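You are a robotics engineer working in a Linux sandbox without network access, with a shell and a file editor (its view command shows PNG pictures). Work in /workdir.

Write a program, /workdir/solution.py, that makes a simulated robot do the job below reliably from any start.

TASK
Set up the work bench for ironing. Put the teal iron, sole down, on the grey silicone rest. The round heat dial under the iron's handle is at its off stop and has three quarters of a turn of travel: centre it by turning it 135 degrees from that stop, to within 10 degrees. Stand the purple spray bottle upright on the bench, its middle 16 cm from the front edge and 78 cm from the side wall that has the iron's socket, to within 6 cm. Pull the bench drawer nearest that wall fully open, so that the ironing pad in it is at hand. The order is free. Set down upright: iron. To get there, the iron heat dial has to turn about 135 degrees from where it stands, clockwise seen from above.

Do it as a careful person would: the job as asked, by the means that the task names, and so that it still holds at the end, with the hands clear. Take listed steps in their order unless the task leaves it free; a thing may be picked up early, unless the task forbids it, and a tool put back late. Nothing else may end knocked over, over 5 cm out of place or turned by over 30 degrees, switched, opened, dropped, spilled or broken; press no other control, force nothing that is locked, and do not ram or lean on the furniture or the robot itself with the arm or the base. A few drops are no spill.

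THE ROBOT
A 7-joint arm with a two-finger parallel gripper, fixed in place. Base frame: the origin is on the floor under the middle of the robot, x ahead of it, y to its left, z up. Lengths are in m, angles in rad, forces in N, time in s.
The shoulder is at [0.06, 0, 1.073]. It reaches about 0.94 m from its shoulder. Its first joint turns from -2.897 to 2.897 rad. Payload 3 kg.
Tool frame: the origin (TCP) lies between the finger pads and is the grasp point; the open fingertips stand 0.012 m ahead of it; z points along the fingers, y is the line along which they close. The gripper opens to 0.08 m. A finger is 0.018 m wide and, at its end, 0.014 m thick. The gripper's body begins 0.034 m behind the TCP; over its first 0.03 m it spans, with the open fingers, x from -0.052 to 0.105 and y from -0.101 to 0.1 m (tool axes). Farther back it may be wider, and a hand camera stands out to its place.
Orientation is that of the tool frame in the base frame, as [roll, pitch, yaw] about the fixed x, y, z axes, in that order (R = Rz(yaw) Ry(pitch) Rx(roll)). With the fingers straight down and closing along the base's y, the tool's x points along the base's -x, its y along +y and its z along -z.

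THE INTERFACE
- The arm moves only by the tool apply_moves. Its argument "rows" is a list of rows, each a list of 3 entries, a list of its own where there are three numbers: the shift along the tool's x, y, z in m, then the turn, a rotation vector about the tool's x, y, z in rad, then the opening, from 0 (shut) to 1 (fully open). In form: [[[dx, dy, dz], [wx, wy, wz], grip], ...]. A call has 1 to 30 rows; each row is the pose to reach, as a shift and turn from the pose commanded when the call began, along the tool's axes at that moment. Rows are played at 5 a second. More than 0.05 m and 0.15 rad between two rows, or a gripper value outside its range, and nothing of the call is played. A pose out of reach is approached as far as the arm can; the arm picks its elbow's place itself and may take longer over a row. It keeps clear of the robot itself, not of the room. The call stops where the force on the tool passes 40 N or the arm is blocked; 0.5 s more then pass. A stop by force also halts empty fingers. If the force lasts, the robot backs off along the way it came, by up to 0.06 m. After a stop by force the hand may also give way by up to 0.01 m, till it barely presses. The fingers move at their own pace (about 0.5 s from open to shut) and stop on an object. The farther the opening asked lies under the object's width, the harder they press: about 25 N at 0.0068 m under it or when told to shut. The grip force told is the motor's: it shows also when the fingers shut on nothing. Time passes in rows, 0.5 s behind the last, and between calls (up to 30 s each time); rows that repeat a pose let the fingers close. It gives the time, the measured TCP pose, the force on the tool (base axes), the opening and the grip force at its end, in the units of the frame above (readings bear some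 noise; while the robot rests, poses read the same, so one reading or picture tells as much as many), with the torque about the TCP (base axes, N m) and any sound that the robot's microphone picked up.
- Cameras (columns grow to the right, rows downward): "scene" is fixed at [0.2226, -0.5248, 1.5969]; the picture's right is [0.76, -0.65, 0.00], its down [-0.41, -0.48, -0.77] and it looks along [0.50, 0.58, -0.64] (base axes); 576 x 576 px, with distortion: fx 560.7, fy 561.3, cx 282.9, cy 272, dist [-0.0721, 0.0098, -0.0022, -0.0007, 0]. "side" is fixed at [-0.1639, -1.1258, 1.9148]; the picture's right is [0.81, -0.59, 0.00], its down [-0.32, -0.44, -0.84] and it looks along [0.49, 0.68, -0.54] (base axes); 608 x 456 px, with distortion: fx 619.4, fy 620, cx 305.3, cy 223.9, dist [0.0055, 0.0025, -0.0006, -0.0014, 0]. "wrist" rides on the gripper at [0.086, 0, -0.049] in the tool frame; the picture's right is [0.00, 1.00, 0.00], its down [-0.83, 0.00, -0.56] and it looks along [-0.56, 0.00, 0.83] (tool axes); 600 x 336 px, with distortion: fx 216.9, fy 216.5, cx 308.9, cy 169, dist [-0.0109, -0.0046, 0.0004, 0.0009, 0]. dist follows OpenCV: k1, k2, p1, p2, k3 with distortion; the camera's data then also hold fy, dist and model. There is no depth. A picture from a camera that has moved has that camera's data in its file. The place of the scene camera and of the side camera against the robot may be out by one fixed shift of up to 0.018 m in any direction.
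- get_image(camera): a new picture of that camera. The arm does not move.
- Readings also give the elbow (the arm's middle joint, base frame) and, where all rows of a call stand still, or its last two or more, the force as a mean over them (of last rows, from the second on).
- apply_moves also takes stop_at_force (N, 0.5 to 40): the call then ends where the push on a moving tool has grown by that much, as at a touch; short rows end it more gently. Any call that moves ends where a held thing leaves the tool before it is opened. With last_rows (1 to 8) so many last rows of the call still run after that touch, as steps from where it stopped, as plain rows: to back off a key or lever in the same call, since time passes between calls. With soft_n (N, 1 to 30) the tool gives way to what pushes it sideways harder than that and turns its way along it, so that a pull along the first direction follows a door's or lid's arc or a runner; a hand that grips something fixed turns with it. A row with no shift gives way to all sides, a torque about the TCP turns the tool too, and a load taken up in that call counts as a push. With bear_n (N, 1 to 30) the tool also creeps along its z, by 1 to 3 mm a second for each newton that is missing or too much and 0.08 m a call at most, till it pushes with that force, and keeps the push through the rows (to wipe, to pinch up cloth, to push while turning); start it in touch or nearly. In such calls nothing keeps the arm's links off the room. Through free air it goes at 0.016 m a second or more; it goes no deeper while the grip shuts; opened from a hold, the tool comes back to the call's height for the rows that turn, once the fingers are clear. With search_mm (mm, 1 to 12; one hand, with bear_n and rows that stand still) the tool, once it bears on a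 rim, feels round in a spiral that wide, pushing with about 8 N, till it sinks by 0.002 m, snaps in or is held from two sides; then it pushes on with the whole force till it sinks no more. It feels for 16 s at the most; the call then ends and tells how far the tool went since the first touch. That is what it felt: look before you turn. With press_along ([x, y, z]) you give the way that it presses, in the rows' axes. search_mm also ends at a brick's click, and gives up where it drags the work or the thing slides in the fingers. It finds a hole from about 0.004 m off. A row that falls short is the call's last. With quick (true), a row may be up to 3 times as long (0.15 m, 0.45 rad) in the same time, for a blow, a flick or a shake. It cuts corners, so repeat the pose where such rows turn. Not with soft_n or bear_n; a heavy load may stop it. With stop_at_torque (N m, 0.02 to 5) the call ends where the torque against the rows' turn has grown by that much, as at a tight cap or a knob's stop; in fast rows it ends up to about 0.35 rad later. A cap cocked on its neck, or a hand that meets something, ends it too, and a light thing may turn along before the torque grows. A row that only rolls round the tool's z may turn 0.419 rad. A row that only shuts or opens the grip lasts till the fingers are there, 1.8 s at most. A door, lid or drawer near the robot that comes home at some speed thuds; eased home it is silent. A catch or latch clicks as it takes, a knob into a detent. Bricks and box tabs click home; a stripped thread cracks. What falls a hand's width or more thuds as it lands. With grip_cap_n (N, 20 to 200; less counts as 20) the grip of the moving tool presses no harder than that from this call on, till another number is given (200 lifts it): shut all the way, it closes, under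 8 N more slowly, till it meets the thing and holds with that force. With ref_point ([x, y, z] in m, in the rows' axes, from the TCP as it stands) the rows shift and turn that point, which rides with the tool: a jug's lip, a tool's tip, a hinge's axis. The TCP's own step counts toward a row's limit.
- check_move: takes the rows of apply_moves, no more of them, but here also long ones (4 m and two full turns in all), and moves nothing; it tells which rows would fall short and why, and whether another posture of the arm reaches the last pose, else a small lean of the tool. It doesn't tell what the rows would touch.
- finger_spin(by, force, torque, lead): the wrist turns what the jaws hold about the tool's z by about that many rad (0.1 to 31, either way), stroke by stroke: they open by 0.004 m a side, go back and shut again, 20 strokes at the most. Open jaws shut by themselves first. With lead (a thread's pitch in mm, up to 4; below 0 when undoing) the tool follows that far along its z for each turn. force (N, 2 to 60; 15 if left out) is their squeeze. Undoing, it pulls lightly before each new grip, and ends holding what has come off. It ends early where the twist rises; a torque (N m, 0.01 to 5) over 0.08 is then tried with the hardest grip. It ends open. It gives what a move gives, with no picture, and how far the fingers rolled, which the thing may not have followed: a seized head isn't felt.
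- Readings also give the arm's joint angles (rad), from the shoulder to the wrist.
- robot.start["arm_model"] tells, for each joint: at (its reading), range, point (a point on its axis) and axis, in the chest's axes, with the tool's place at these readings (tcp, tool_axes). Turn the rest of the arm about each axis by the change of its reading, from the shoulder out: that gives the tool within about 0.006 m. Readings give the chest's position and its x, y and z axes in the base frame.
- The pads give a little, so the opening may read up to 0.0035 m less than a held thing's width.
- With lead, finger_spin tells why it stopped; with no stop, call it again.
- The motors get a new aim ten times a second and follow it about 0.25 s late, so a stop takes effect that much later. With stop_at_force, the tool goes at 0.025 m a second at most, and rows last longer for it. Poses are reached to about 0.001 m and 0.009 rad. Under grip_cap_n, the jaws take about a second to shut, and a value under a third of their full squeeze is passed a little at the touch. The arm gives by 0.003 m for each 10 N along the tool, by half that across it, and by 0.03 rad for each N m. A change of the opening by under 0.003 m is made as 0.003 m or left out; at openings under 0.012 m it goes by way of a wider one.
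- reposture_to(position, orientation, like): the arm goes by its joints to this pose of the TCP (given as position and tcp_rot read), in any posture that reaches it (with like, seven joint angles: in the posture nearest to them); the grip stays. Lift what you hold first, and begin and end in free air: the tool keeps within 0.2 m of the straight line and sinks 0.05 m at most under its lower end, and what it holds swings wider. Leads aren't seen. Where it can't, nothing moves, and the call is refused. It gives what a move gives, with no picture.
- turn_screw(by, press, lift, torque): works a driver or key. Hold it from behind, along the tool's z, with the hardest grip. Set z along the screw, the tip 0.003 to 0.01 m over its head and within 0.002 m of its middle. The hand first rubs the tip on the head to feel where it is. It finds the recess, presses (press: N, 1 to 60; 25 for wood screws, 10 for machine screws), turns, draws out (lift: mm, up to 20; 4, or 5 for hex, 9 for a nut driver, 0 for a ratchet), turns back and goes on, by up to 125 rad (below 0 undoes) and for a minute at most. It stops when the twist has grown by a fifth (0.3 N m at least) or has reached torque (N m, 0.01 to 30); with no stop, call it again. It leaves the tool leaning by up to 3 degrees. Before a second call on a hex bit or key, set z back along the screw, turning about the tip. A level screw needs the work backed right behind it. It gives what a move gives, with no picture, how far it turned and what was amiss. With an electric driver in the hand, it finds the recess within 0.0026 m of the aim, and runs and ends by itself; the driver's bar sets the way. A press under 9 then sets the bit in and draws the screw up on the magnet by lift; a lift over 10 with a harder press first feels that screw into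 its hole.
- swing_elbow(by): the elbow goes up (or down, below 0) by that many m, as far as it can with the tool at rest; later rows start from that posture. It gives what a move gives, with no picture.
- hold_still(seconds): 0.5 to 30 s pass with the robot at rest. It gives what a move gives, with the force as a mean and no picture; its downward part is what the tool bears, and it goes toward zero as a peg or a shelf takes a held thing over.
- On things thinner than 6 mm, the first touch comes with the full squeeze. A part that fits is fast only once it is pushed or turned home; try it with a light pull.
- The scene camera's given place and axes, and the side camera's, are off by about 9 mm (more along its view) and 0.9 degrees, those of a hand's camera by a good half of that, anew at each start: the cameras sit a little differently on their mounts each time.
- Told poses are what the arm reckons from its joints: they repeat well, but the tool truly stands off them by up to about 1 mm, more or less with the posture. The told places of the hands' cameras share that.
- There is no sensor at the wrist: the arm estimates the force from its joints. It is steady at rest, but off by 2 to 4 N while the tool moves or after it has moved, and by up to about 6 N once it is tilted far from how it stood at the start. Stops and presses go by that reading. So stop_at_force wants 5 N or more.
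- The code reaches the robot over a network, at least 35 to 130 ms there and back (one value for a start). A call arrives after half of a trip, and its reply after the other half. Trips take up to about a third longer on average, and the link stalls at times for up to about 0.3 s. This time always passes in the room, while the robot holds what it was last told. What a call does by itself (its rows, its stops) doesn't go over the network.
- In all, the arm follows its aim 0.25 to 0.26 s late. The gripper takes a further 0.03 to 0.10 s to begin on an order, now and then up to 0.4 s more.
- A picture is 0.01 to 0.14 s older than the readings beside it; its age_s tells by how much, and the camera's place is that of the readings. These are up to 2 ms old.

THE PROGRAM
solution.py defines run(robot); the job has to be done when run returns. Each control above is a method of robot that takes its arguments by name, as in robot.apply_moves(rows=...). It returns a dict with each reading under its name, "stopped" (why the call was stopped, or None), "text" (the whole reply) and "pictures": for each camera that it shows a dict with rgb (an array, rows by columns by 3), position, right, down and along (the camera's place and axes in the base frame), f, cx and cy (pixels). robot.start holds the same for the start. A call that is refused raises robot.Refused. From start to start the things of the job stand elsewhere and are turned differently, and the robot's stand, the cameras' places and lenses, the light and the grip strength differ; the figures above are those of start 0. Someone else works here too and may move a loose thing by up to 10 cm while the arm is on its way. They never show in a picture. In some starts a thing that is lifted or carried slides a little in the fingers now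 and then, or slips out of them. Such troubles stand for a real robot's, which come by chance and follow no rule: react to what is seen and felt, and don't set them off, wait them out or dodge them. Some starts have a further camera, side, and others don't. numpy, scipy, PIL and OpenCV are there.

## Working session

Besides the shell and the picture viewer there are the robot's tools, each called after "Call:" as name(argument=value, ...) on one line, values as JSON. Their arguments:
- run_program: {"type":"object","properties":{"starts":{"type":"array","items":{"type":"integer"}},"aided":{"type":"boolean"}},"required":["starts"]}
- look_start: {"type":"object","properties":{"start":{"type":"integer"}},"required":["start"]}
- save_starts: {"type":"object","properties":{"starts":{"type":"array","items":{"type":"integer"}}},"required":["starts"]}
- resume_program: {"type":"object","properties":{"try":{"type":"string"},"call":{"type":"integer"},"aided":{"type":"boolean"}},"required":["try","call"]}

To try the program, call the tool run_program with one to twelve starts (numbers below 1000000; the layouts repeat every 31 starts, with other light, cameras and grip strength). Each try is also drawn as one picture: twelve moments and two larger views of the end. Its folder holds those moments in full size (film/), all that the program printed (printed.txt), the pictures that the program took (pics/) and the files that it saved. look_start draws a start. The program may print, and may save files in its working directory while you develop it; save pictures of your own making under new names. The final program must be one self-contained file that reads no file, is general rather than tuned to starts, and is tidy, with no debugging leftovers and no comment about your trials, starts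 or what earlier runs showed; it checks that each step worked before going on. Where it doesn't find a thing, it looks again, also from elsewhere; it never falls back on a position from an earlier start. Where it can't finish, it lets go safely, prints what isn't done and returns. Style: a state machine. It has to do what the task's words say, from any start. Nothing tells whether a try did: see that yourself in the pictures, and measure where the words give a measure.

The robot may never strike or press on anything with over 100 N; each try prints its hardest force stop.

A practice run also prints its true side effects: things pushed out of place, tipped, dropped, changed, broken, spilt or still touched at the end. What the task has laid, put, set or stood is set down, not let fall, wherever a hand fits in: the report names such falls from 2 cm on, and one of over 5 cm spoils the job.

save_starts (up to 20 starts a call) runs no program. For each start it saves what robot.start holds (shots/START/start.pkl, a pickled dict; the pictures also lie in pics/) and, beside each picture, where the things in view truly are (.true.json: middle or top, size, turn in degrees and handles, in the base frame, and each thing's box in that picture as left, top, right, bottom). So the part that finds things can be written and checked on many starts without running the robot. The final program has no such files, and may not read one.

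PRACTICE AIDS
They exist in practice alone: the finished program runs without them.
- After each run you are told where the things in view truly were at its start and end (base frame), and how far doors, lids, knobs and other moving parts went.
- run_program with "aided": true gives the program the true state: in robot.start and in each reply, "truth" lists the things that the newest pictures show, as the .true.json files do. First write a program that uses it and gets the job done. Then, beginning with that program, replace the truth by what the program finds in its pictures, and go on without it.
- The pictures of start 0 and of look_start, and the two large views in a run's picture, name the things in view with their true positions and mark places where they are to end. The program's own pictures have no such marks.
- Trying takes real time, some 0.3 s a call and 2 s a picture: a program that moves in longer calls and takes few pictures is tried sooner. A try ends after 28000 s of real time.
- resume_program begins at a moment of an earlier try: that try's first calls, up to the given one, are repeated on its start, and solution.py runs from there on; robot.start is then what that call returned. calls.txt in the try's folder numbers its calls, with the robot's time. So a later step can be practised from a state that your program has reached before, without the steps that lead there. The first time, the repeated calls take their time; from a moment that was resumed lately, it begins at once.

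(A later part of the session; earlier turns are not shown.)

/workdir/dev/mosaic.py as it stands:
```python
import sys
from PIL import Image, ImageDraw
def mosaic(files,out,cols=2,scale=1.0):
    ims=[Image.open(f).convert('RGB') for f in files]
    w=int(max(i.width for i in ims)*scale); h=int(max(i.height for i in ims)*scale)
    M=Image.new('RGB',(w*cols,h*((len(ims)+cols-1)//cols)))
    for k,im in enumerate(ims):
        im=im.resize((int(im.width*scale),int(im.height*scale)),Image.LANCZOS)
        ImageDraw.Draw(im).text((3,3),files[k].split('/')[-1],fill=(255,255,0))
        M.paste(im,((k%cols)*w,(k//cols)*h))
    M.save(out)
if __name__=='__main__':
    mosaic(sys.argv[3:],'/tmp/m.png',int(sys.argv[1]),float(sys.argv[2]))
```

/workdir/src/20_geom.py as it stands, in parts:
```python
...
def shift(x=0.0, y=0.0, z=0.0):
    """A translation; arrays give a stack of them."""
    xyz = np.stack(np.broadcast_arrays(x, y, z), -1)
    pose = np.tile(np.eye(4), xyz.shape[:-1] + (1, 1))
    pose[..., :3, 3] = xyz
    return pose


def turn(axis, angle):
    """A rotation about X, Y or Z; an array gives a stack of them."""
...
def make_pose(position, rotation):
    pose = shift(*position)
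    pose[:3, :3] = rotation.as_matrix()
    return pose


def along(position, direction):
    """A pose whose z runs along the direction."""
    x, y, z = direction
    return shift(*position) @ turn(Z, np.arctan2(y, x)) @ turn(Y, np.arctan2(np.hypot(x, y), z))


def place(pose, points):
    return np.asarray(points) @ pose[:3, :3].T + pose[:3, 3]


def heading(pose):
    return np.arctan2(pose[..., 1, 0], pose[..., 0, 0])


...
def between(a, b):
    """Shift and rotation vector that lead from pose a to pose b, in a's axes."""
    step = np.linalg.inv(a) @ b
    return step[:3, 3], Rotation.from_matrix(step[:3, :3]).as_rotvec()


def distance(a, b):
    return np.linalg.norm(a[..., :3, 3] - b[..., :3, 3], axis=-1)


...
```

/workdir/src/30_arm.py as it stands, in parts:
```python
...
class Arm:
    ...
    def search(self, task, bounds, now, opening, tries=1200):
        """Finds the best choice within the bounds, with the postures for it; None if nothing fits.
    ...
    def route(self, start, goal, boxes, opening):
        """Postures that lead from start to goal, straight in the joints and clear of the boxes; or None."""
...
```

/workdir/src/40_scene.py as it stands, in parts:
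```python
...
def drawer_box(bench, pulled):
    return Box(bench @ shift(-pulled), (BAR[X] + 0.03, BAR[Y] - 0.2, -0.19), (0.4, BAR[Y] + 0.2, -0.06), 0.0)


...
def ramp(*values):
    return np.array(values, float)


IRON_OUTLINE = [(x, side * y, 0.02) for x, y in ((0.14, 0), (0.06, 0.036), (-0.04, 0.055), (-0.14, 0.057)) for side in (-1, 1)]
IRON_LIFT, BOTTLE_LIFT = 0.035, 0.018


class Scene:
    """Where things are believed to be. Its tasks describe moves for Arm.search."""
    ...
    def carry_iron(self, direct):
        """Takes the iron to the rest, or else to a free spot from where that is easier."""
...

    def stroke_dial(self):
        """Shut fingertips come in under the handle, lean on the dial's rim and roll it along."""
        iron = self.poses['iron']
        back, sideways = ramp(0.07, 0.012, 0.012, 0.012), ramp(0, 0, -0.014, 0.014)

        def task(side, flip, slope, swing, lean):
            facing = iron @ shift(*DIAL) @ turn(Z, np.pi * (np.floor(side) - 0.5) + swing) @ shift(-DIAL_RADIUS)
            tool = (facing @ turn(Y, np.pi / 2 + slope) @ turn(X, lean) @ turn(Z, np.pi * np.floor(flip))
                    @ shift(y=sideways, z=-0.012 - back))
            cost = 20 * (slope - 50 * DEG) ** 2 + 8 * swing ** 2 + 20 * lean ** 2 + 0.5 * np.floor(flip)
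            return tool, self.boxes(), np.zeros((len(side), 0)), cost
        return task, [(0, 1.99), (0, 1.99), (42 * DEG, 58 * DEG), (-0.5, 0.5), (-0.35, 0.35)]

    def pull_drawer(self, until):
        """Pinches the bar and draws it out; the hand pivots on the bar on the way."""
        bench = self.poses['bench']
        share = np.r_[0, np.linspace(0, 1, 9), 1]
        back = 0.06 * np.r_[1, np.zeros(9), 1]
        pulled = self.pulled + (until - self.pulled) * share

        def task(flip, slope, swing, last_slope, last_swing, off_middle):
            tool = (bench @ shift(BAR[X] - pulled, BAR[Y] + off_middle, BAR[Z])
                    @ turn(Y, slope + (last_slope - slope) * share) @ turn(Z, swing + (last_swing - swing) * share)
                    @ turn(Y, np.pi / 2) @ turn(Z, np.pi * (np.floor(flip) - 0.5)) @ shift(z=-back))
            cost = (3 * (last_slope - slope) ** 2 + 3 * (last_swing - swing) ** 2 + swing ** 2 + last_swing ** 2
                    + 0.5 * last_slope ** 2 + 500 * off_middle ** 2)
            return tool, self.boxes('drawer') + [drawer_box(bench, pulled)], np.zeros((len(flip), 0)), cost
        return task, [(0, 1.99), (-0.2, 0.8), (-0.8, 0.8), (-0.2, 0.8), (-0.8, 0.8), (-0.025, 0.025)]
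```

```bash
cd /workdir; python3 - <<'E'
import re
s=open('src/40_scene.py').read()
a=s.index("    def stroke_dial(self):")
s=s[:a]+'''    def stroke_dial(self):
        """Shut fingertips come in under the handle, lean on the dial's rim and roll it along."""
        iron = self.poses['iron']
        back, sideways = ramp(0.07, 0.012, 0.012, 0.012), ramp(0, 0, -0.014, 0.014)

        def task(side, slope, swing, lean):
            rim = iron @ shift(*DIAL) @ turn(Z, np.pi * (np.floor(side) - 0.5) + swing) @ shift(-DIAL_RADIUS)
            tool = rim @ turn(Y, np.pi / 2 + slope) @ turn(X, lean) @ shift(y=sideways, z=-FINGERTIP - back)
            cost = 20 * (slope - 50 * DEG) ** 2 + 8 * swing ** 2 + 20 * lean ** 2
            return tool, self.boxes(), np.zeros((len(side), 0)), cost
        return task, [(0, 1.99), (42 * DEG, 58 * DEG), (-0.5, 0.5), (-0.35, 0.35)]

    def pull_drawer(self, until):
        """Pinches the bar and draws it out; the hand may pivot a little on the bar."""
        bench = self.poses['bench']
        share = np.r_[0, np.linspace(0, 1, 9), 1]
        back = 0.05 * np.r_[1, np.zeros(9), 1]
        pulled = self.pulled + (until - self.pulled) * share

        def task(flip, slope, swing, more_slope, more_swing, off_middle):
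            tool = (bench @ shift(BAR[X] - pulled, BAR[Y] + off_middle, BAR[Z])
                    @ turn(Y, slope + more_slope * share) @ turn(Z, swing + more_swing * share)
                    @ turn(Y, np.pi / 2) @ turn(Z, np.pi * (np.floor(flip) - 0.5)) @ shift(z=-back))
            cost = 6 * more_slope ** 2 + 6 * more_swing ** 2 + 2 * swing ** 2 + slope ** 2 + 500 * off_middle ** 2
            return tool, self.boxes('drawer') + [drawer_box(bench, pulled)], np.zeros((len(flip), 0)), cost
        return task, [(0, 1.99), (-0.2, 0.9), (-0.8, 0.8), (-0.25, 0.25), (-0.25, 0.25), (-0.025, 0.025)]

    def view(self, target, reach, slope, bearing, spread, level=False):
        """Points the wrist camera at the target, so that it shows clear of the fingers."""
        def task(flip, roll, far, steep, swing):
            camera = (shift(*target) @ turn(Z, bearing + swing) @ turn(Y, np.pi / 2 + steep)
                      @ turn(Z, np.pi * (np.floor(flip) - 0.5) + roll) @ shift(z=-far) @ turn(X, -0.15))
            cost = (((far - np.mean(reach)) / np.ptp(reach)) ** 2 + ((steep - np.mean(slope)) / np.ptp(slope)) ** 2
                    + 0.3 * (swing / spread) ** 2 + 0.3 * roll ** 2)
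            boxes = [box._replace(pad=box.pad + 0.015) for box in self.boxes()]
            return camera @ np.linalg.inv(WRIST_CAMERA), boxes, np.zeros((len(flip), 0)), cost
        rolls = (-0.25, 0.25) if level else (-1.57, 1.57)
        return task, [(0, 1.99), rolls, reach, slope, (-spread, spread)]
'''
s=s.replace("IRON_LIFT, BOTTLE_LIFT = 0.035, 0.018","IRON_LIFT, BOTTLE_LIFT = 0.035, 0.018\nFINGERTIP = 0.012\nWRIST_CAMERA = make_pose((0.0863, 0, -0.0495), Rotation.from_rotvec((-0.4675, -0.4675, 1.5197)))")
open('src/40_scene.py','w').write(s)
E
cat > src/50_driver.py <<'E'
# ---------------------------------------------------------------- moving the robot

class Setback(Exception):
    """A step did not go as meant; the state machine looks again and decides anew."""


class Driver:
    """Turns poses and postures into the robot's calls and keeps its newest readings."""

    def __init__(self, robot):
        self.robot, self.readings = robot, robot.start
        self.arm = Arm(robot.start)
        self.opening = robot.start['grip_width']

    @property
    def pose(self):
        return make_pose(self.readings['position'], Rotation.from_euler('xyz', self.readings['tcp_rot']))

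    @property
    def joints(self):
        return np.array(self.readings['joint angles'])

    @property
    def width(self):
        return self.readings['grip_width']

    def follow(self, poses, step=0.03, twist=0.1, **options):
        """Goes through the poses in straight lines, step m and twist rad a row. Tells why it stopped, if it did."""
        path = [self.pose]
        for goal in np.reshape(poses, (-1, 4, 4)):
            origin, (way, spin) = path[-1], between(path[-1], goal)
            count = int(max(np.linalg.norm(way) / step, np.linalg.norm(spin) / twist)) + 1
            path += [origin @ make_pose(way * k / count, Rotation.from_rotvec(spin * k / count)) for k in range(1, count + 1)]
        for first in range(1, len(path), 30):
            rows = [[part.tolist() for part in between(path[first - 1], pose)] + [min(self.opening / 0.08, 1.0)]
                    for pose in path[first:first + 30]]
            self.readings = self.robot.apply_moves(rows=rows, **options)
            if self.readings['stopped']:
                return self.readings['stopped']
            if 'out of reach' in self.readings['text'] and distance(self.pose, path[first + len(rows) - 1]) > 0.008:
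                raise Setback('the arm fell short of a pose')
        return None

    def advance(self, way, **options):
        """Moves along the fingers."""
        return self.follow(self.pose @ shift(z=way), **options)

    def grip(self, opening):
        self.opening = opening
        self.readings = self.robot.apply_moves(rows=[[[0, 0, 0], [0, 0, 0], min(opening / 0.08, 1.0)]] * 3)

    def travel(self, goal, boxes):
        """Brings the empty hand to a posture through free air."""
        stops = self.arm.route(self.joints, goal, boxes, self.opening)
        if stops is None:
            raise Setback('no free way for the arm')
        for start, stop in zip([self.joints] + stops, stops):
            for joints in np.linspace(start, stop, int(np.linalg.norm(stop - start) / 0.8) + 2)[1:]:
                pose = self.arm.tool(joints)
                self.readings = self.robot.reposture_to(position=pose[:3, 3].tolist(), like=joints.tolist(),
                                                        orientation=Rotation.from_matrix(pose[:3, :3]).as_euler('xyz').tolist())
                if self.readings['stopped'] or np.abs(self.joints - joints).max() > 0.3:
                    raise Setback('the arm did not get to its posture')

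    def picture(self, camera):
        return self.robot.get_image(camera=camera)['pictures'][camera]
E
sed -i 's/^        self.opening = robot.start\[.grip_width.\]/        self.opening = robot.start["grip_width"]/' src/50_driver.py
cat > dev/aided1.py <<'E'

import pickle, time
def true_poses(T):
    P={}
    if 'work bench' in T:
        b=T['work bench']; P['bench']=shift(*b['top'])@turn(Z,(b['yaw']-90)*DEG)@shift(-0.46,0.78)
    for n,k,off in (('iron','iron',0),('rest','silicone iron rest',0),('bottle','small spray bottle',-0.010)):
        if k in T:
            t=T[k]; P[n]=shift(*t['centre'][:2],t['foot_top_z'][0])@turn(Z,(t['yaw']+(180 if n!='rest' else 90))*DEG)@shift(off)
    return P
def run(robot):
    np.set_printoptions(precision=3,suppress=True,linewidth=200)
    D=Driver(robot); S=Scene(); LOG=[]; T={}
    def learn(r):
        T.update({t['name']:t for t in r['truth']}); S.poses.update(true_poses(T))
        if 'left bench drawer' in T: S.pulled=T['left bench drawer']['now']
    def snap(tag,cam='wrist'):
        r=robot.get_image(camera=cam); old=dict(S.poses); learn(r)
        for k in old:
            if distance(old[k],S.poses[k])>0.003: print('   moved',k,(S.poses[k]-old[k])[:3,3],tag)
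        LOG.append(dict(tag=tag,cam=cam,pic=dict(r['pictures'][cam]),pose=D.pose,w=D.width,truth=dict(T),seen=[t['name'] for t in r['truth']]))
    def say(*a):
        r=D.readings; print('%.0f'%r['time'],*a,'F',r['contact_force'],'M',r['ft_torque'],'w',r['grip_width'],r['grasp_force'],r['stopped'] or '',r.get('sound') or '')
    def plan(task,op,tries=1200): return D.arm.search(*task,D.joints,op,tries)
    def look(tag,*a,**k):
        p=plan(S.view(*a,**k),0.08,600)
        if p is None: print('no view',tag); return
        D.travel(p.joints[0],S.boxes()); snap(tag)
    def bearing(pt): return np.arctan2(pt[1],pt[0]-0.06)
    def close(name,h):
        c=place(S.poses[name],(0,0,h))
        for k in (-0.7,0.7): look(name,c,(0.26,0.36),(45*DEG,70*DEG),bearing(c)+k,0.6)
    def carry(name,mk,op):
        for _ in range(3):
            p=plan(mk(),op); old=S.poses[name]; print(name,p.choice)
            D.travel(p.joints[0],S.boxes()); snap('pre_'+name)
            if distance(old,S.poses[name])<0.004: break
        D.grip(op); D.follow(p.poses[1],step=0.01); D.grip(0); say('grip')
        D.follow(p.poses[2],step=0.008); say('lift'); snap('lift_'+name)
        t=T['iron' if name=='iron' else 'small spray bottle']; print('   tilt',t['tilt'],t['foot_top_z'])
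        why=D.follow(p.poses[3:-2],step=0.012,twist=0.06); say('over',D.joints-p.joints[-3]); snap('over_'+name)
        t=T['iron' if name=='iron' else 'small spray bottle']; print('   tilt',t['tilt'],t['foot_top_z'])
        if not why: D.follow(shift(z=-0.003)@p.poses[-2],step=0.002,stop_at_force=9); say('down',(D.pose-p.poses[-2])[:3,3])
        D.grip(op); D.advance(-0.07,step=0.02); D.grip(0.08); snap('post_'+name)
    learn(robot.start)
    if 'bench' not in S.poses: snap('x','scene'); snap('x')
    try:
        B=S.poses['bench']
        for tg in ((0.15,-0.6,0),(0.15,-0.25,0)): look('survey',place(B,tg),(0.40,0.52),(60*DEG,85*DEG),heading(B),0.6,level=True)
        close('bottle',0.11); carry('bottle',S.carry_bottle,0.07); close('bottle',0.11)
        close('rest',0); close('iron',0.05); carry('iron',lambda:S.carry_iron(True),0.07); close('iron',0.05)
        for rnd in range(5):
            p=plan(S.stroke_dial(),0.0); side=np.floor(p.choice[0])
            look('dial',place(S.poses['iron'],DIAL),(0.15,0.2),(46*DEG,56*DEG),heading(S.poses['iron'])+np.pi*(side-0.5),0.35)
            now=T['iron heat dial']['now']; print('dial',now,p.choice)
            left=135-now
            if abs(left)<3: break
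            if rnd==0: left=min(left,30+60*abs(np.sin(robot.start['position'][0]*1000)))
            D.grip(0); D.travel(p.joints[0],S.boxes())
            n=int(abs(left)/50)+1; L=np.sign(left)*(abs(left)/n/2.6+2)/1000
            for k in range(n):
                a=p.poses[1]@shift(y=-L/2); D.follow(a@shift(z=0.004),step=0.02)
                D.advance(0.018,step=0.002,stop_at_force=6); dep=between(a,D.pose)[0][2]-0.012; f=D.readings['contact_force']
                D.follow(D.pose@shift(y=L),step=0.002,bear_n=8); learn(D.readings); say('  stroke %.1f depth %.1f %.1f'%(L*1000,dep*1000,between(a,D.pose)[0][2]*1000-12),T['iron heat dial']['now'])
                D.advance(-0.012)
            D.follow(p.poses[0]); D.grip(0.08)
        for rnd in range(4):
            bar=place(B,np.array(BAR)-[S.pulled,0,0])
            look('drawer',bar,(0.2,0.35),(30*DEG,60*DEG),heading(B),0.9)
            if S.pulled>0.325: break
            for until in (0.34,0.26,0.2,0.14,0.08):
                p=plan(S.pull_drawer(until),0.035) if until>S.pulled+0.01 else None
                if p: break
            print('drawer',until,p.choice)
            D.grip(0.035); D.travel(p.joints[0],S.boxes()); snap('pre_drawer')
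            D.follow(p.poses[1],step=0.004,stop_at_force=10); say('in'); D.grip(0); say('grip')
            for k in (2,5,8):
                D.follow(p.poses[{2:2,5:3,8:6}[k]:k+1],step=0.012); learn(D.readings); say('pull',S.pulled,(D.pose-p.poses[k])[:3,3])
            D.follow(p.poses[9],step=0.002,stop_at_force=12); learn(D.readings); say('end',S.pulled,(D.pose-p.poses[9])[:3,3],D.joints-p.joints[9])
            D.grip(0.035); D.advance(-0.05,step=0.02); snap('post_drawer'); D.grip(0.08)
        for tg in ((0.15,-0.6,0),(0.0,-0.3,0)): look('final',place(B,tg),(0.40,0.52),(60*DEG,85*DEG),heading(B),0.6,level=True)
    except (Setback,robot.Refused,AttributeError) as e:
        import traceback; traceback.print_exc(); say('FAIL',e,D.joints); print(D.readings['text'])
    finally: pickle.dump(LOG,open('log.pkl','wb'))
E
cat src/*.py dev/aided1.py > solution.py
```

```text
(no output)
```

Call:
run_program(starts=[6], aided=true)

```text
start 6: the program ran to its end; ended at 291 s after 207 calls; force stops 2, the hardest at 45 N; side effects: none; picture: runs/009_start6/film.png
truly, at the start (base frame, m): iron middle [0.632, 0.5, 0.836], turned -159.0 degrees; silicone iron rest middle [0.6, 0.25, 0.766], turned 90.0 degrees; iron heat dial middle [0.618, 0.495, 0.839], turned to 0.0 degrees (shut 0.0, open 270.0); small spray bottle middle [0.517, -0.017, 0.872], turned 23.0 degrees; work bench top [0.78, -0.12, 0.76], turned 90.0 degrees; left bench drawer middle [0.512, 0.334, 0.632], slid to 0.0 (shut 0.0, open 0.33); small spray bottle trigger middle [0.489, -0.029, 0.94], turned to -0.0 degrees (shut 0.0, open 20.0); bench light switch rocker middle [0.38, 0.645, 1.243], turned to 7.0 degrees (shut -7.0, open 7.0)
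truly, at the end (base frame, m): iron middle [0.6, 0.251, 0.841], turned 180.0 degrees; silicone iron rest middle [0.6, 0.25, 0.766], turned 90.0 degrees; iron heat dial middle [0.585, 0.251, 0.845], turned to 132.1 degrees (shut 0.0, open 270.0); small spray bottle middle [0.47, -0.122, 0.872], turned 21.0 degrees; work bench top [0.78, -0.12, 0.76], turned 90.0 degrees; left bench drawer middle [0.328, 0.333, 0.632], slid to 0.1847 (shut 0.0, open 0.33); bench light switch rocker middle [0.38, 0.645, 1.243], turned to 7.0 degrees (shut -7.0, open 7.0); iron cord middle [0.54, 0.492, 0.925]; door handle middle [-0.007, 0.682, 1.0], turned to -0.0 degrees (shut 0.0, open 40.0)
truly, parts that move: iron heat dial turns from 0 (shut) to 270 (open) degrees: 0 at the start, 0 to 138.1 on the way, 132.1 at the end; left bench drawer slides from 0 (shut) to 330 (open) mm: 0 at the start, 0 to 184.9 on the way, 184.7 at the end; small spray bottle trigger turns from 0 (shut) to 20 (open) degrees: -0 at the start, -0 to -0 on the way, -0 at the end; bench light switch rocker turns from -7 (shut) to 7 (open) degrees: 7 at the start, 7 to 7 on the way, 7 at the end; middle bench drawer slides from 0 (shut) to 330 (open) mm: 0 at the start, 0 to 0 on the way, 0 at the end; door handle turns from 0 (shut) to 40 (open) degrees: -0 at the start, -0 to -0 on the way, -0 at the end
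48 -0.001 -0.   ] [-0.177 -0.121 -0.173  0.223 -0.157 -0.144 -0.023] F [3.4, -0.9, -0.6] M [-0.06, 0.26, -0.17] w 0.0099 33.0 stopped in row 4: the force on the tool changed by as much as was asked; the commanded pose now lies on the row's line, as far along as the tool got 
drawer 0.34 [ 1.187  0.067 -0.245  0.025 -0.001 -0.006]
201 in F [1.2, 0.7, -1.6] M [-0.24, 0.14, -0.16] w 0.0351 0.1  
204 grip F [1.3, 1.1, -5.8] M [-0.24, 0.19, 0.01] w 0.0099 32.2  
204 pull 0.1849 [ 0.011 -0.001  0.   ] F [26.5, 0.3, -6.9] M [-0.2, 0.23, 0.23] w 0.0099 33.1  
205 pull 0.1849 [ 0.065 -0.001  0.   ] F [3.8, -1.0, -0.6] M [-0.18, 0.08, 0.0] w 0.0098 33.3 stopped in row 3: the force on the tool passed its limit at 45 N (the readings are from after the stop); the commanded pose is now the measured one 
206 pull 0.1848 [ 0.089 -0.001  0.   ] F [4.3, -0.1, -0.3] M [-0.12, 0.22, -0.14] w 0.0 24.6 stopped in row 4: the held thing left the tool; the commanded pose is now the measured one 
219 end 0.1848 [ 0.     0.    -0.002] [ 0.02  -0.008 -0.019 -0.005  0.018 -0.018 -0.009] F [4.3, 1.1, 0.5] M [-0.09, 0.22, -0.15] w 0.0 25.0  
drawer 0.34 [ 1.373 -0.024 -0.163  0.071 -0.067  0.008]
237 in F [2.7, 1.3, -2.3] M [-0.22, 0.02, -0.24] w 0.0351 0.0  
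239 grip F [2.8, 1.1, -2.5] M [-0.24, 0.0, -0.26] w 0.0099 33.2  
240 pull 0.1848 [ 0.012 -0.001 -0.001] F [29.4, 4.3, -8.3] M [-0.23, 0.17, -0.29] w 0.0099 32.3  
241 pull 0.1848 [0.031 0.    0.001] F [3.1, 1.0, -0.4] M [-0.08, 0.11, -0.26] w 0.0 25.6 stopped in row 3: the held thing left the tool; the commanded pose is now the measured one 
243 pull 0.1848 [0. 0. 0.] F [2.7, 0.4, 0.4] M [-0.1, 0.26, -0.11] w 0.0 24.8  
246 end 0.1848 [-0. -0.  0.] [ 0.024 -0.015 -0.024  0.005  0.02  -0.023 -0.014] F [2.2, 1.3, -2.3] M [-0.08, -0.1, -0.18] w 0.0 25.2  
drawer 0.34 [ 1.403  0.049 -0.125  0.023 -0.091  0.001]
265 in F [2.7, 0.5, -1.2] M [-0.11, 0.14, -0.08] w 0.035 0.1  
266 grip F [2.8, 1.1, -1.4] M [-0.16, 0.11, -0.07] w 0.0099 33.1  
267 pull 0.1848 [ 0.011 -0.001  0.   ] F [28.1, 0.7, -2.5] M [-0.27, 0.08, 0.01] w 0.0099 33.2  
268 pull 0.1847 [0.032 0.001 0.001] F [3.9, -1.0, -0.9] M [-0.08, 0.05, 0.02] w 0.0 25.4 stopped in row 3: the held thing left the tool; the commanded pose is now the measured one 
270 pull 0.1847 [-0. -0. -0.] F [4.6, -0.4, -1.6] M [-0.13, 0.15, -0.08] w 0.0 25.8  
273 end 0.1847 [0.001 0.001 0.   ] [ 0.027 -0.018 -0.026  0.003  0.019 -0.023 -0.012] F [3.6, -1.1, -2.3] M [-0.19, 0.02, 0.19] w 0.0 25.9
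```

```bash
cd /workdir; head -48 runs/009_start6/printed.txt | cut -c1-190; python3 dev/mosaic.py 3 1 $(ls runs/009_start6/pics/*wrist.png | tail -9)
```

```text
bottle [ 1.236  0.007  0.003 -0.037]
21 grip F [0.4, -0.6, -1.6] M [0.05, 0.3, -0.08] w 0.0239 33.0  
22 lift F [0.2, -0.8, -7.5] M [0.09, 0.11, 0.06] w 0.0239 33.1  
   moved bottle [0.    0.001 0.017] lift_bottle
   tilt 0 [0.777, 1.002]
25 over [-0.011 -0.003  0.01   0.004  0.004 -0.005 -0.   ] F [2.2, 1.1, -4.0] M [-0.11, 0.39, -0.28] w 0.0239 32.9  
   moved bottle [-0.047 -0.107  0.001] over_bottle
   tilt 0 [0.778, 1.003]
29 down [0. 0. 0.] F [-0.1, 2.6, -3.8] M [-0.22, -0.1, -0.06] w 0.0239 32.8 stopped in row 11: the force on the tool changed by as much as was asked; the commanded pose now lies on the row's
   moved bottle [ 0.     0.001 -0.018] post_bottle
iron [-0.406  0.231  0.037  0.013 -0.023  0.023]
64 grip F [-0.4, 1.2, -1.0] M [0.16, 0.19, -0.16] w 0.0294 33.2  
66 lift F [0.8, -0.1, -14.5] M [0.06, 0.15, -0.11] w 0.0294 32.8  
   moved iron [0.    0.    0.034] lift_iron
   tilt 0 [0.794, 0.947]
71 over [-0.055 -0.008  0.055  0.002 -0.023 -0.006  0.016] F [0.8, 1.0, -13.6] M [0.01, 0.37, -0.05] w 0.0294 33.0  
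   moved iron [-0.033 -0.249  0.003] over_iron
   tilt 1 [0.797, 0.955]
76 down [-0.001  0.     0.   ] F [2.0, 0.7, -12.8] M [-0.14, 0.43, 0.18] w 0.0294 33.3 stopped in row 19: the force on the tool changed by as much as was asked; the commanded pose now lies o
   moved iron [ 0.001 -0.001 -0.031] post_iron
dial 0.0 [ 1.741  0.856 -0.016 -0.012]
98   stroke 17.9 depth 1.5 2.1 43.4 F [2.1, -5.6, 7.6] M [0.2, 0.28, 0.11] w 0.0 25.5  
dial 46.6 [ 1.176  0.859 -0.007  0.005]
115   stroke 19.0 depth 1.1 1.4 91.0 F [3.9, -5.0, 6.8] M [0.06, 0.28, 0.17] w 0.0 25.7  
121   stroke 19.0 depth 1.2 1.5 134.8 F [4.8, -4.7, 6.7] M [0.18, 0.49, 0.36] w 0.0 26.2  
dial 138.1 [ 1.747  0.852 -0.012  0.003]
136   stroke -3.2 depth 1.1 1.1 125.0 F [2.6, -4.2, 8.3] M [-0.14, 0.24, 0.4] w 0.0 23.4  
dial 125.0 [ 1.375  0.856 -0.01  -0.001]
151   stroke 5.8 depth 1.1 1.3 128.6 F [4.7, -4.4, 5.2] M [0.02, 0.16, 0.16] w 0.0 23.7  
dial 132.1 [ 1.077  0.853 -0.001  0.   ]
drawer 0.34 [ 1.531 -0.007 -0.223  0.082 -0.012  0.008]
176 in F [2.3, -0.5, -1.5] M [-0.1, 0.06, -0.05] w 0.035 0.1  
178 grip F [2.3, -0.1, -1.5] M [-0.12, 0.07, -0.08] w 0.0099 33.0  
179 pull 0.0372 [ 0.005 -0.    -0.001] F [16.2, 1.4, -4.7] M [-0.17, 0.0, 0.11] w 0.0099 32.4  
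182 pull 0.1688 [ 0.001 -0.    -0.001] F [14.8, -0.6, -2.0] M [0.07, 0.01, -0.04] w 0.0099 32.9  
184 pull 0.1849 [ 0.106 -0.001 -0.   ] F [3.0, -1.2, -0.5] M [-0.09, 0.29, -0.09] w 0.0099 33.1 stopped in row 5: the force on the tool passed its limit at 44 N (the readings are from after 
185 end 0.1849 [ 0.148 -0.001 -0.   ] [-0.177 -0.121 -0.173  0.223 -0.157 -0.144 -0.023] F [3.4, -0.9, -0.6] M [-0.06, 0.26, -0.17] w 0.0099 33.0 stopped in row 4: the force on the tool chan
drawer 0.34 [ 1.187  0.067 -0.245  0.025 -0.001 -0.006]
201 in F [1.2, 0.7, -1.6] M [-0.24, 0.14, -0.16] w 0.0351 0.1  
204 grip F [1.3, 1.1, -5.8] M [-0.24, 0.19, 0.01] w 0.0099 32.2  
204 pull 0.1849 [ 0.011 -0.001  0.   ] F [26.5, 0.3, -6.9] M [-0.2, 0.23, 0.23] w 0.0099 33.1  
205 pull 0.1849 [ 0.065 -0.001  0.   ] F [3.8, -1.0, -0.6] M [-0.18, 0.08, 0.0] w 0.0098 33.3 stopped in row 3: the force on the tool passed its limit at 45 N (the readings are from after th
206 pull 0.1848 [ 0.089 -0.001  0.   ] F [4.3, -0.1, -0.3] M [-0.12, 0.22, -0.14] w 0.0 24.6 stopped in row 4: the held thing left the tool; the commanded pose is now the measured one 
219 end 0.1848 [ 0.     0.    -0.002] [ 0.02  -0.008 -0.019 -0.005  0.018 -0.018 -0.009] F [4.3, 1.1, 0.5] M [-0.09, 0.22, -0.15] w 0.0 25.0  
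drawer 0.34 [ 1.373 -0.024 -0.163  0.071 -0.067  0.008]
237 in F [2.7, 1.3, -2.3] M [-0.22, 0.02, -0.24] w 0.0351 0.0  
239 grip F [2.8, 1.1, -2.5] M [-0.24, 0.0, -0.26] w 0.0099 33.2  
240 pull 0.1848 [ 0.012 -0.001 -0.001] F [29.4, 4.3, -8.3] M [-0.23, 0.17, -0.29] w 0.0099 32.3  
```

View /tmp/m.png

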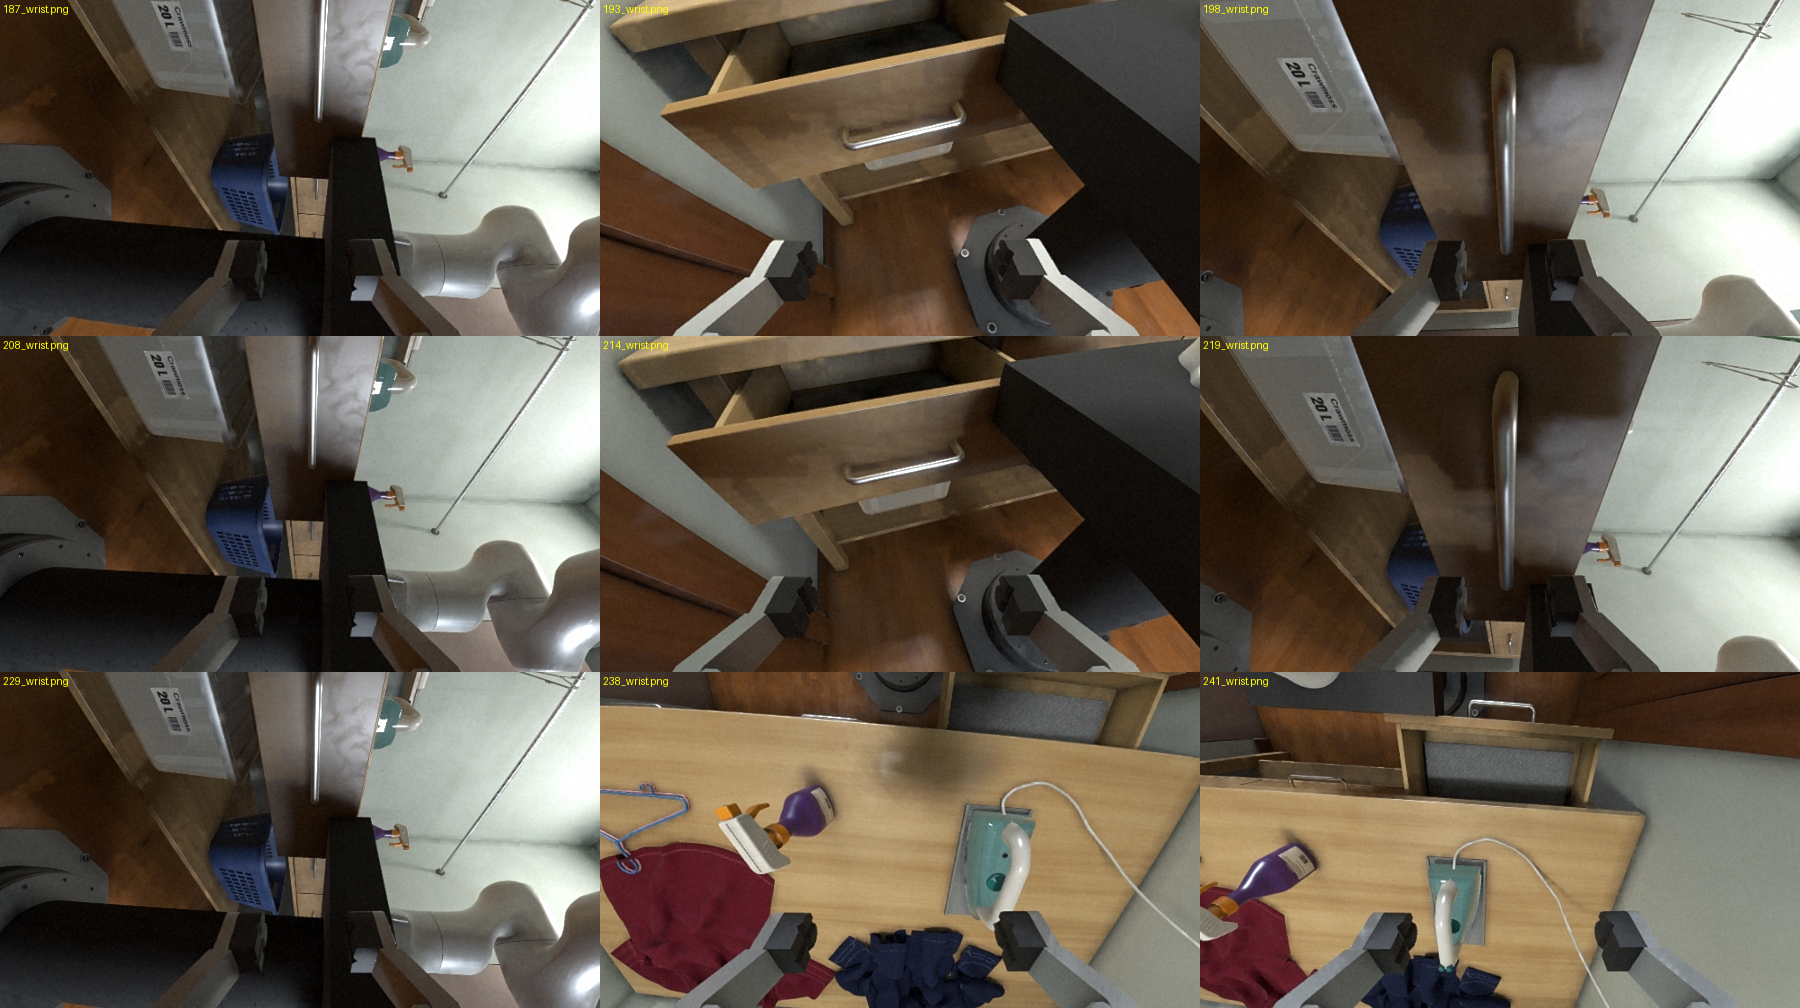

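View /workdir/runs/009_start6/film.png

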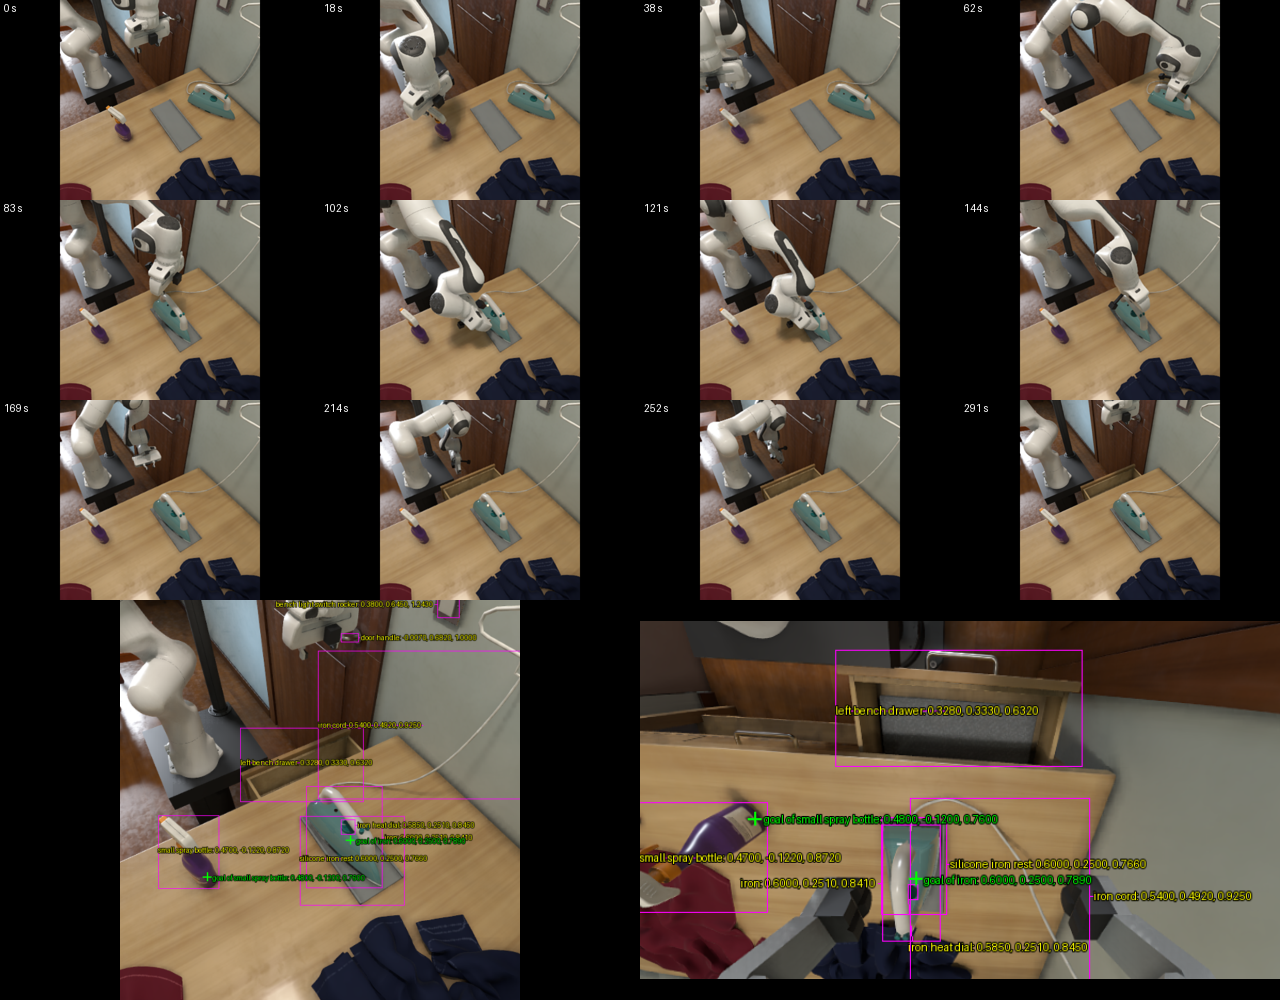

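```bash
cd /workdir; python3 - <<'E'
s=open('dev/aided1.py').read()
a=s.index("            for k in (2,5,8):"); b=s.index("            D.grip(0.035); D.advance(-0.05")
s=s[:a]+'''            D.follow(shift(*(-0.015*B[:3,0]))@D.pose,step=0.003); learn(D.readings); say('pull',S.pulled)
            why=D.follow(p.poses[2:10],step=0.02,stop_at_force=10); learn(D.readings); say('end',S.pulled,'tcp %.4f'%(BAR[0]-(np.linalg.inv(B)@D.pose)[0,3]),D.joints-p.joints[9])
'''+s[b:]
s=s.replace("if S.pulled>0.325: break","if why: break").replace("        for rnd in range(4):\n            bar","        why=None\n        for rnd in range(4):\n            bar")
s=s.replace("r['stopped'] or ''","(r['stopped'] or '')[:60]")
s=s.replace("f=D.readings['contact_force']\n","learn(D.readings); d0=T['iron heat dial']['now']; y0=between(a,D.pose)[0][1]\n")
s=s.replace("""say('  stroke %.1f depth %.1f %.1f'%(L*1000,dep*1000,between(a,D.pose)[0][2]*1000-12),T['iron heat dial']['now'])
                D.advance(-0.012)""","""d1=T['iron heat dial']['now']; e=between(a,D.pose)[0]*1000
                D.advance(-0.012); learn(D.readings); print('  stroke %.1f depth %.1f %.1f y %.1f %.1f'%(L*1000,dep*1000,e[2]-12,y0*1000,e[1]),d0,d1,T['iron heat dial']['now'])""")
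s=s.replace("for rnd in range(5):","for rnd in range(4):").replace("if abs(left)<3: break","if abs(left)<4 or rnd==3: break")
s=s.replace("    finally: pickle.dump(LOG,open('log.pkl','wb'))","    finally: pickle.dump(LOG,open('log.pkl','wb')); sys.stdout=out; open('out.txt','w').write(buf.getvalue()); print([l for l in buf.getvalue().split('\\n') if 'FAIL' in l or ' end ' in l])")
s=s.replace("    D=Driver(robot);","    import io,sys; out=sys.stdout; buf=sys.stdout=io.StringIO()\n    D=Driver(robot);")
open('dev/aided1.py','w').write(s)
E
cat src/*.py dev/aided1.py > solution.py
```

```text
(no output)
```

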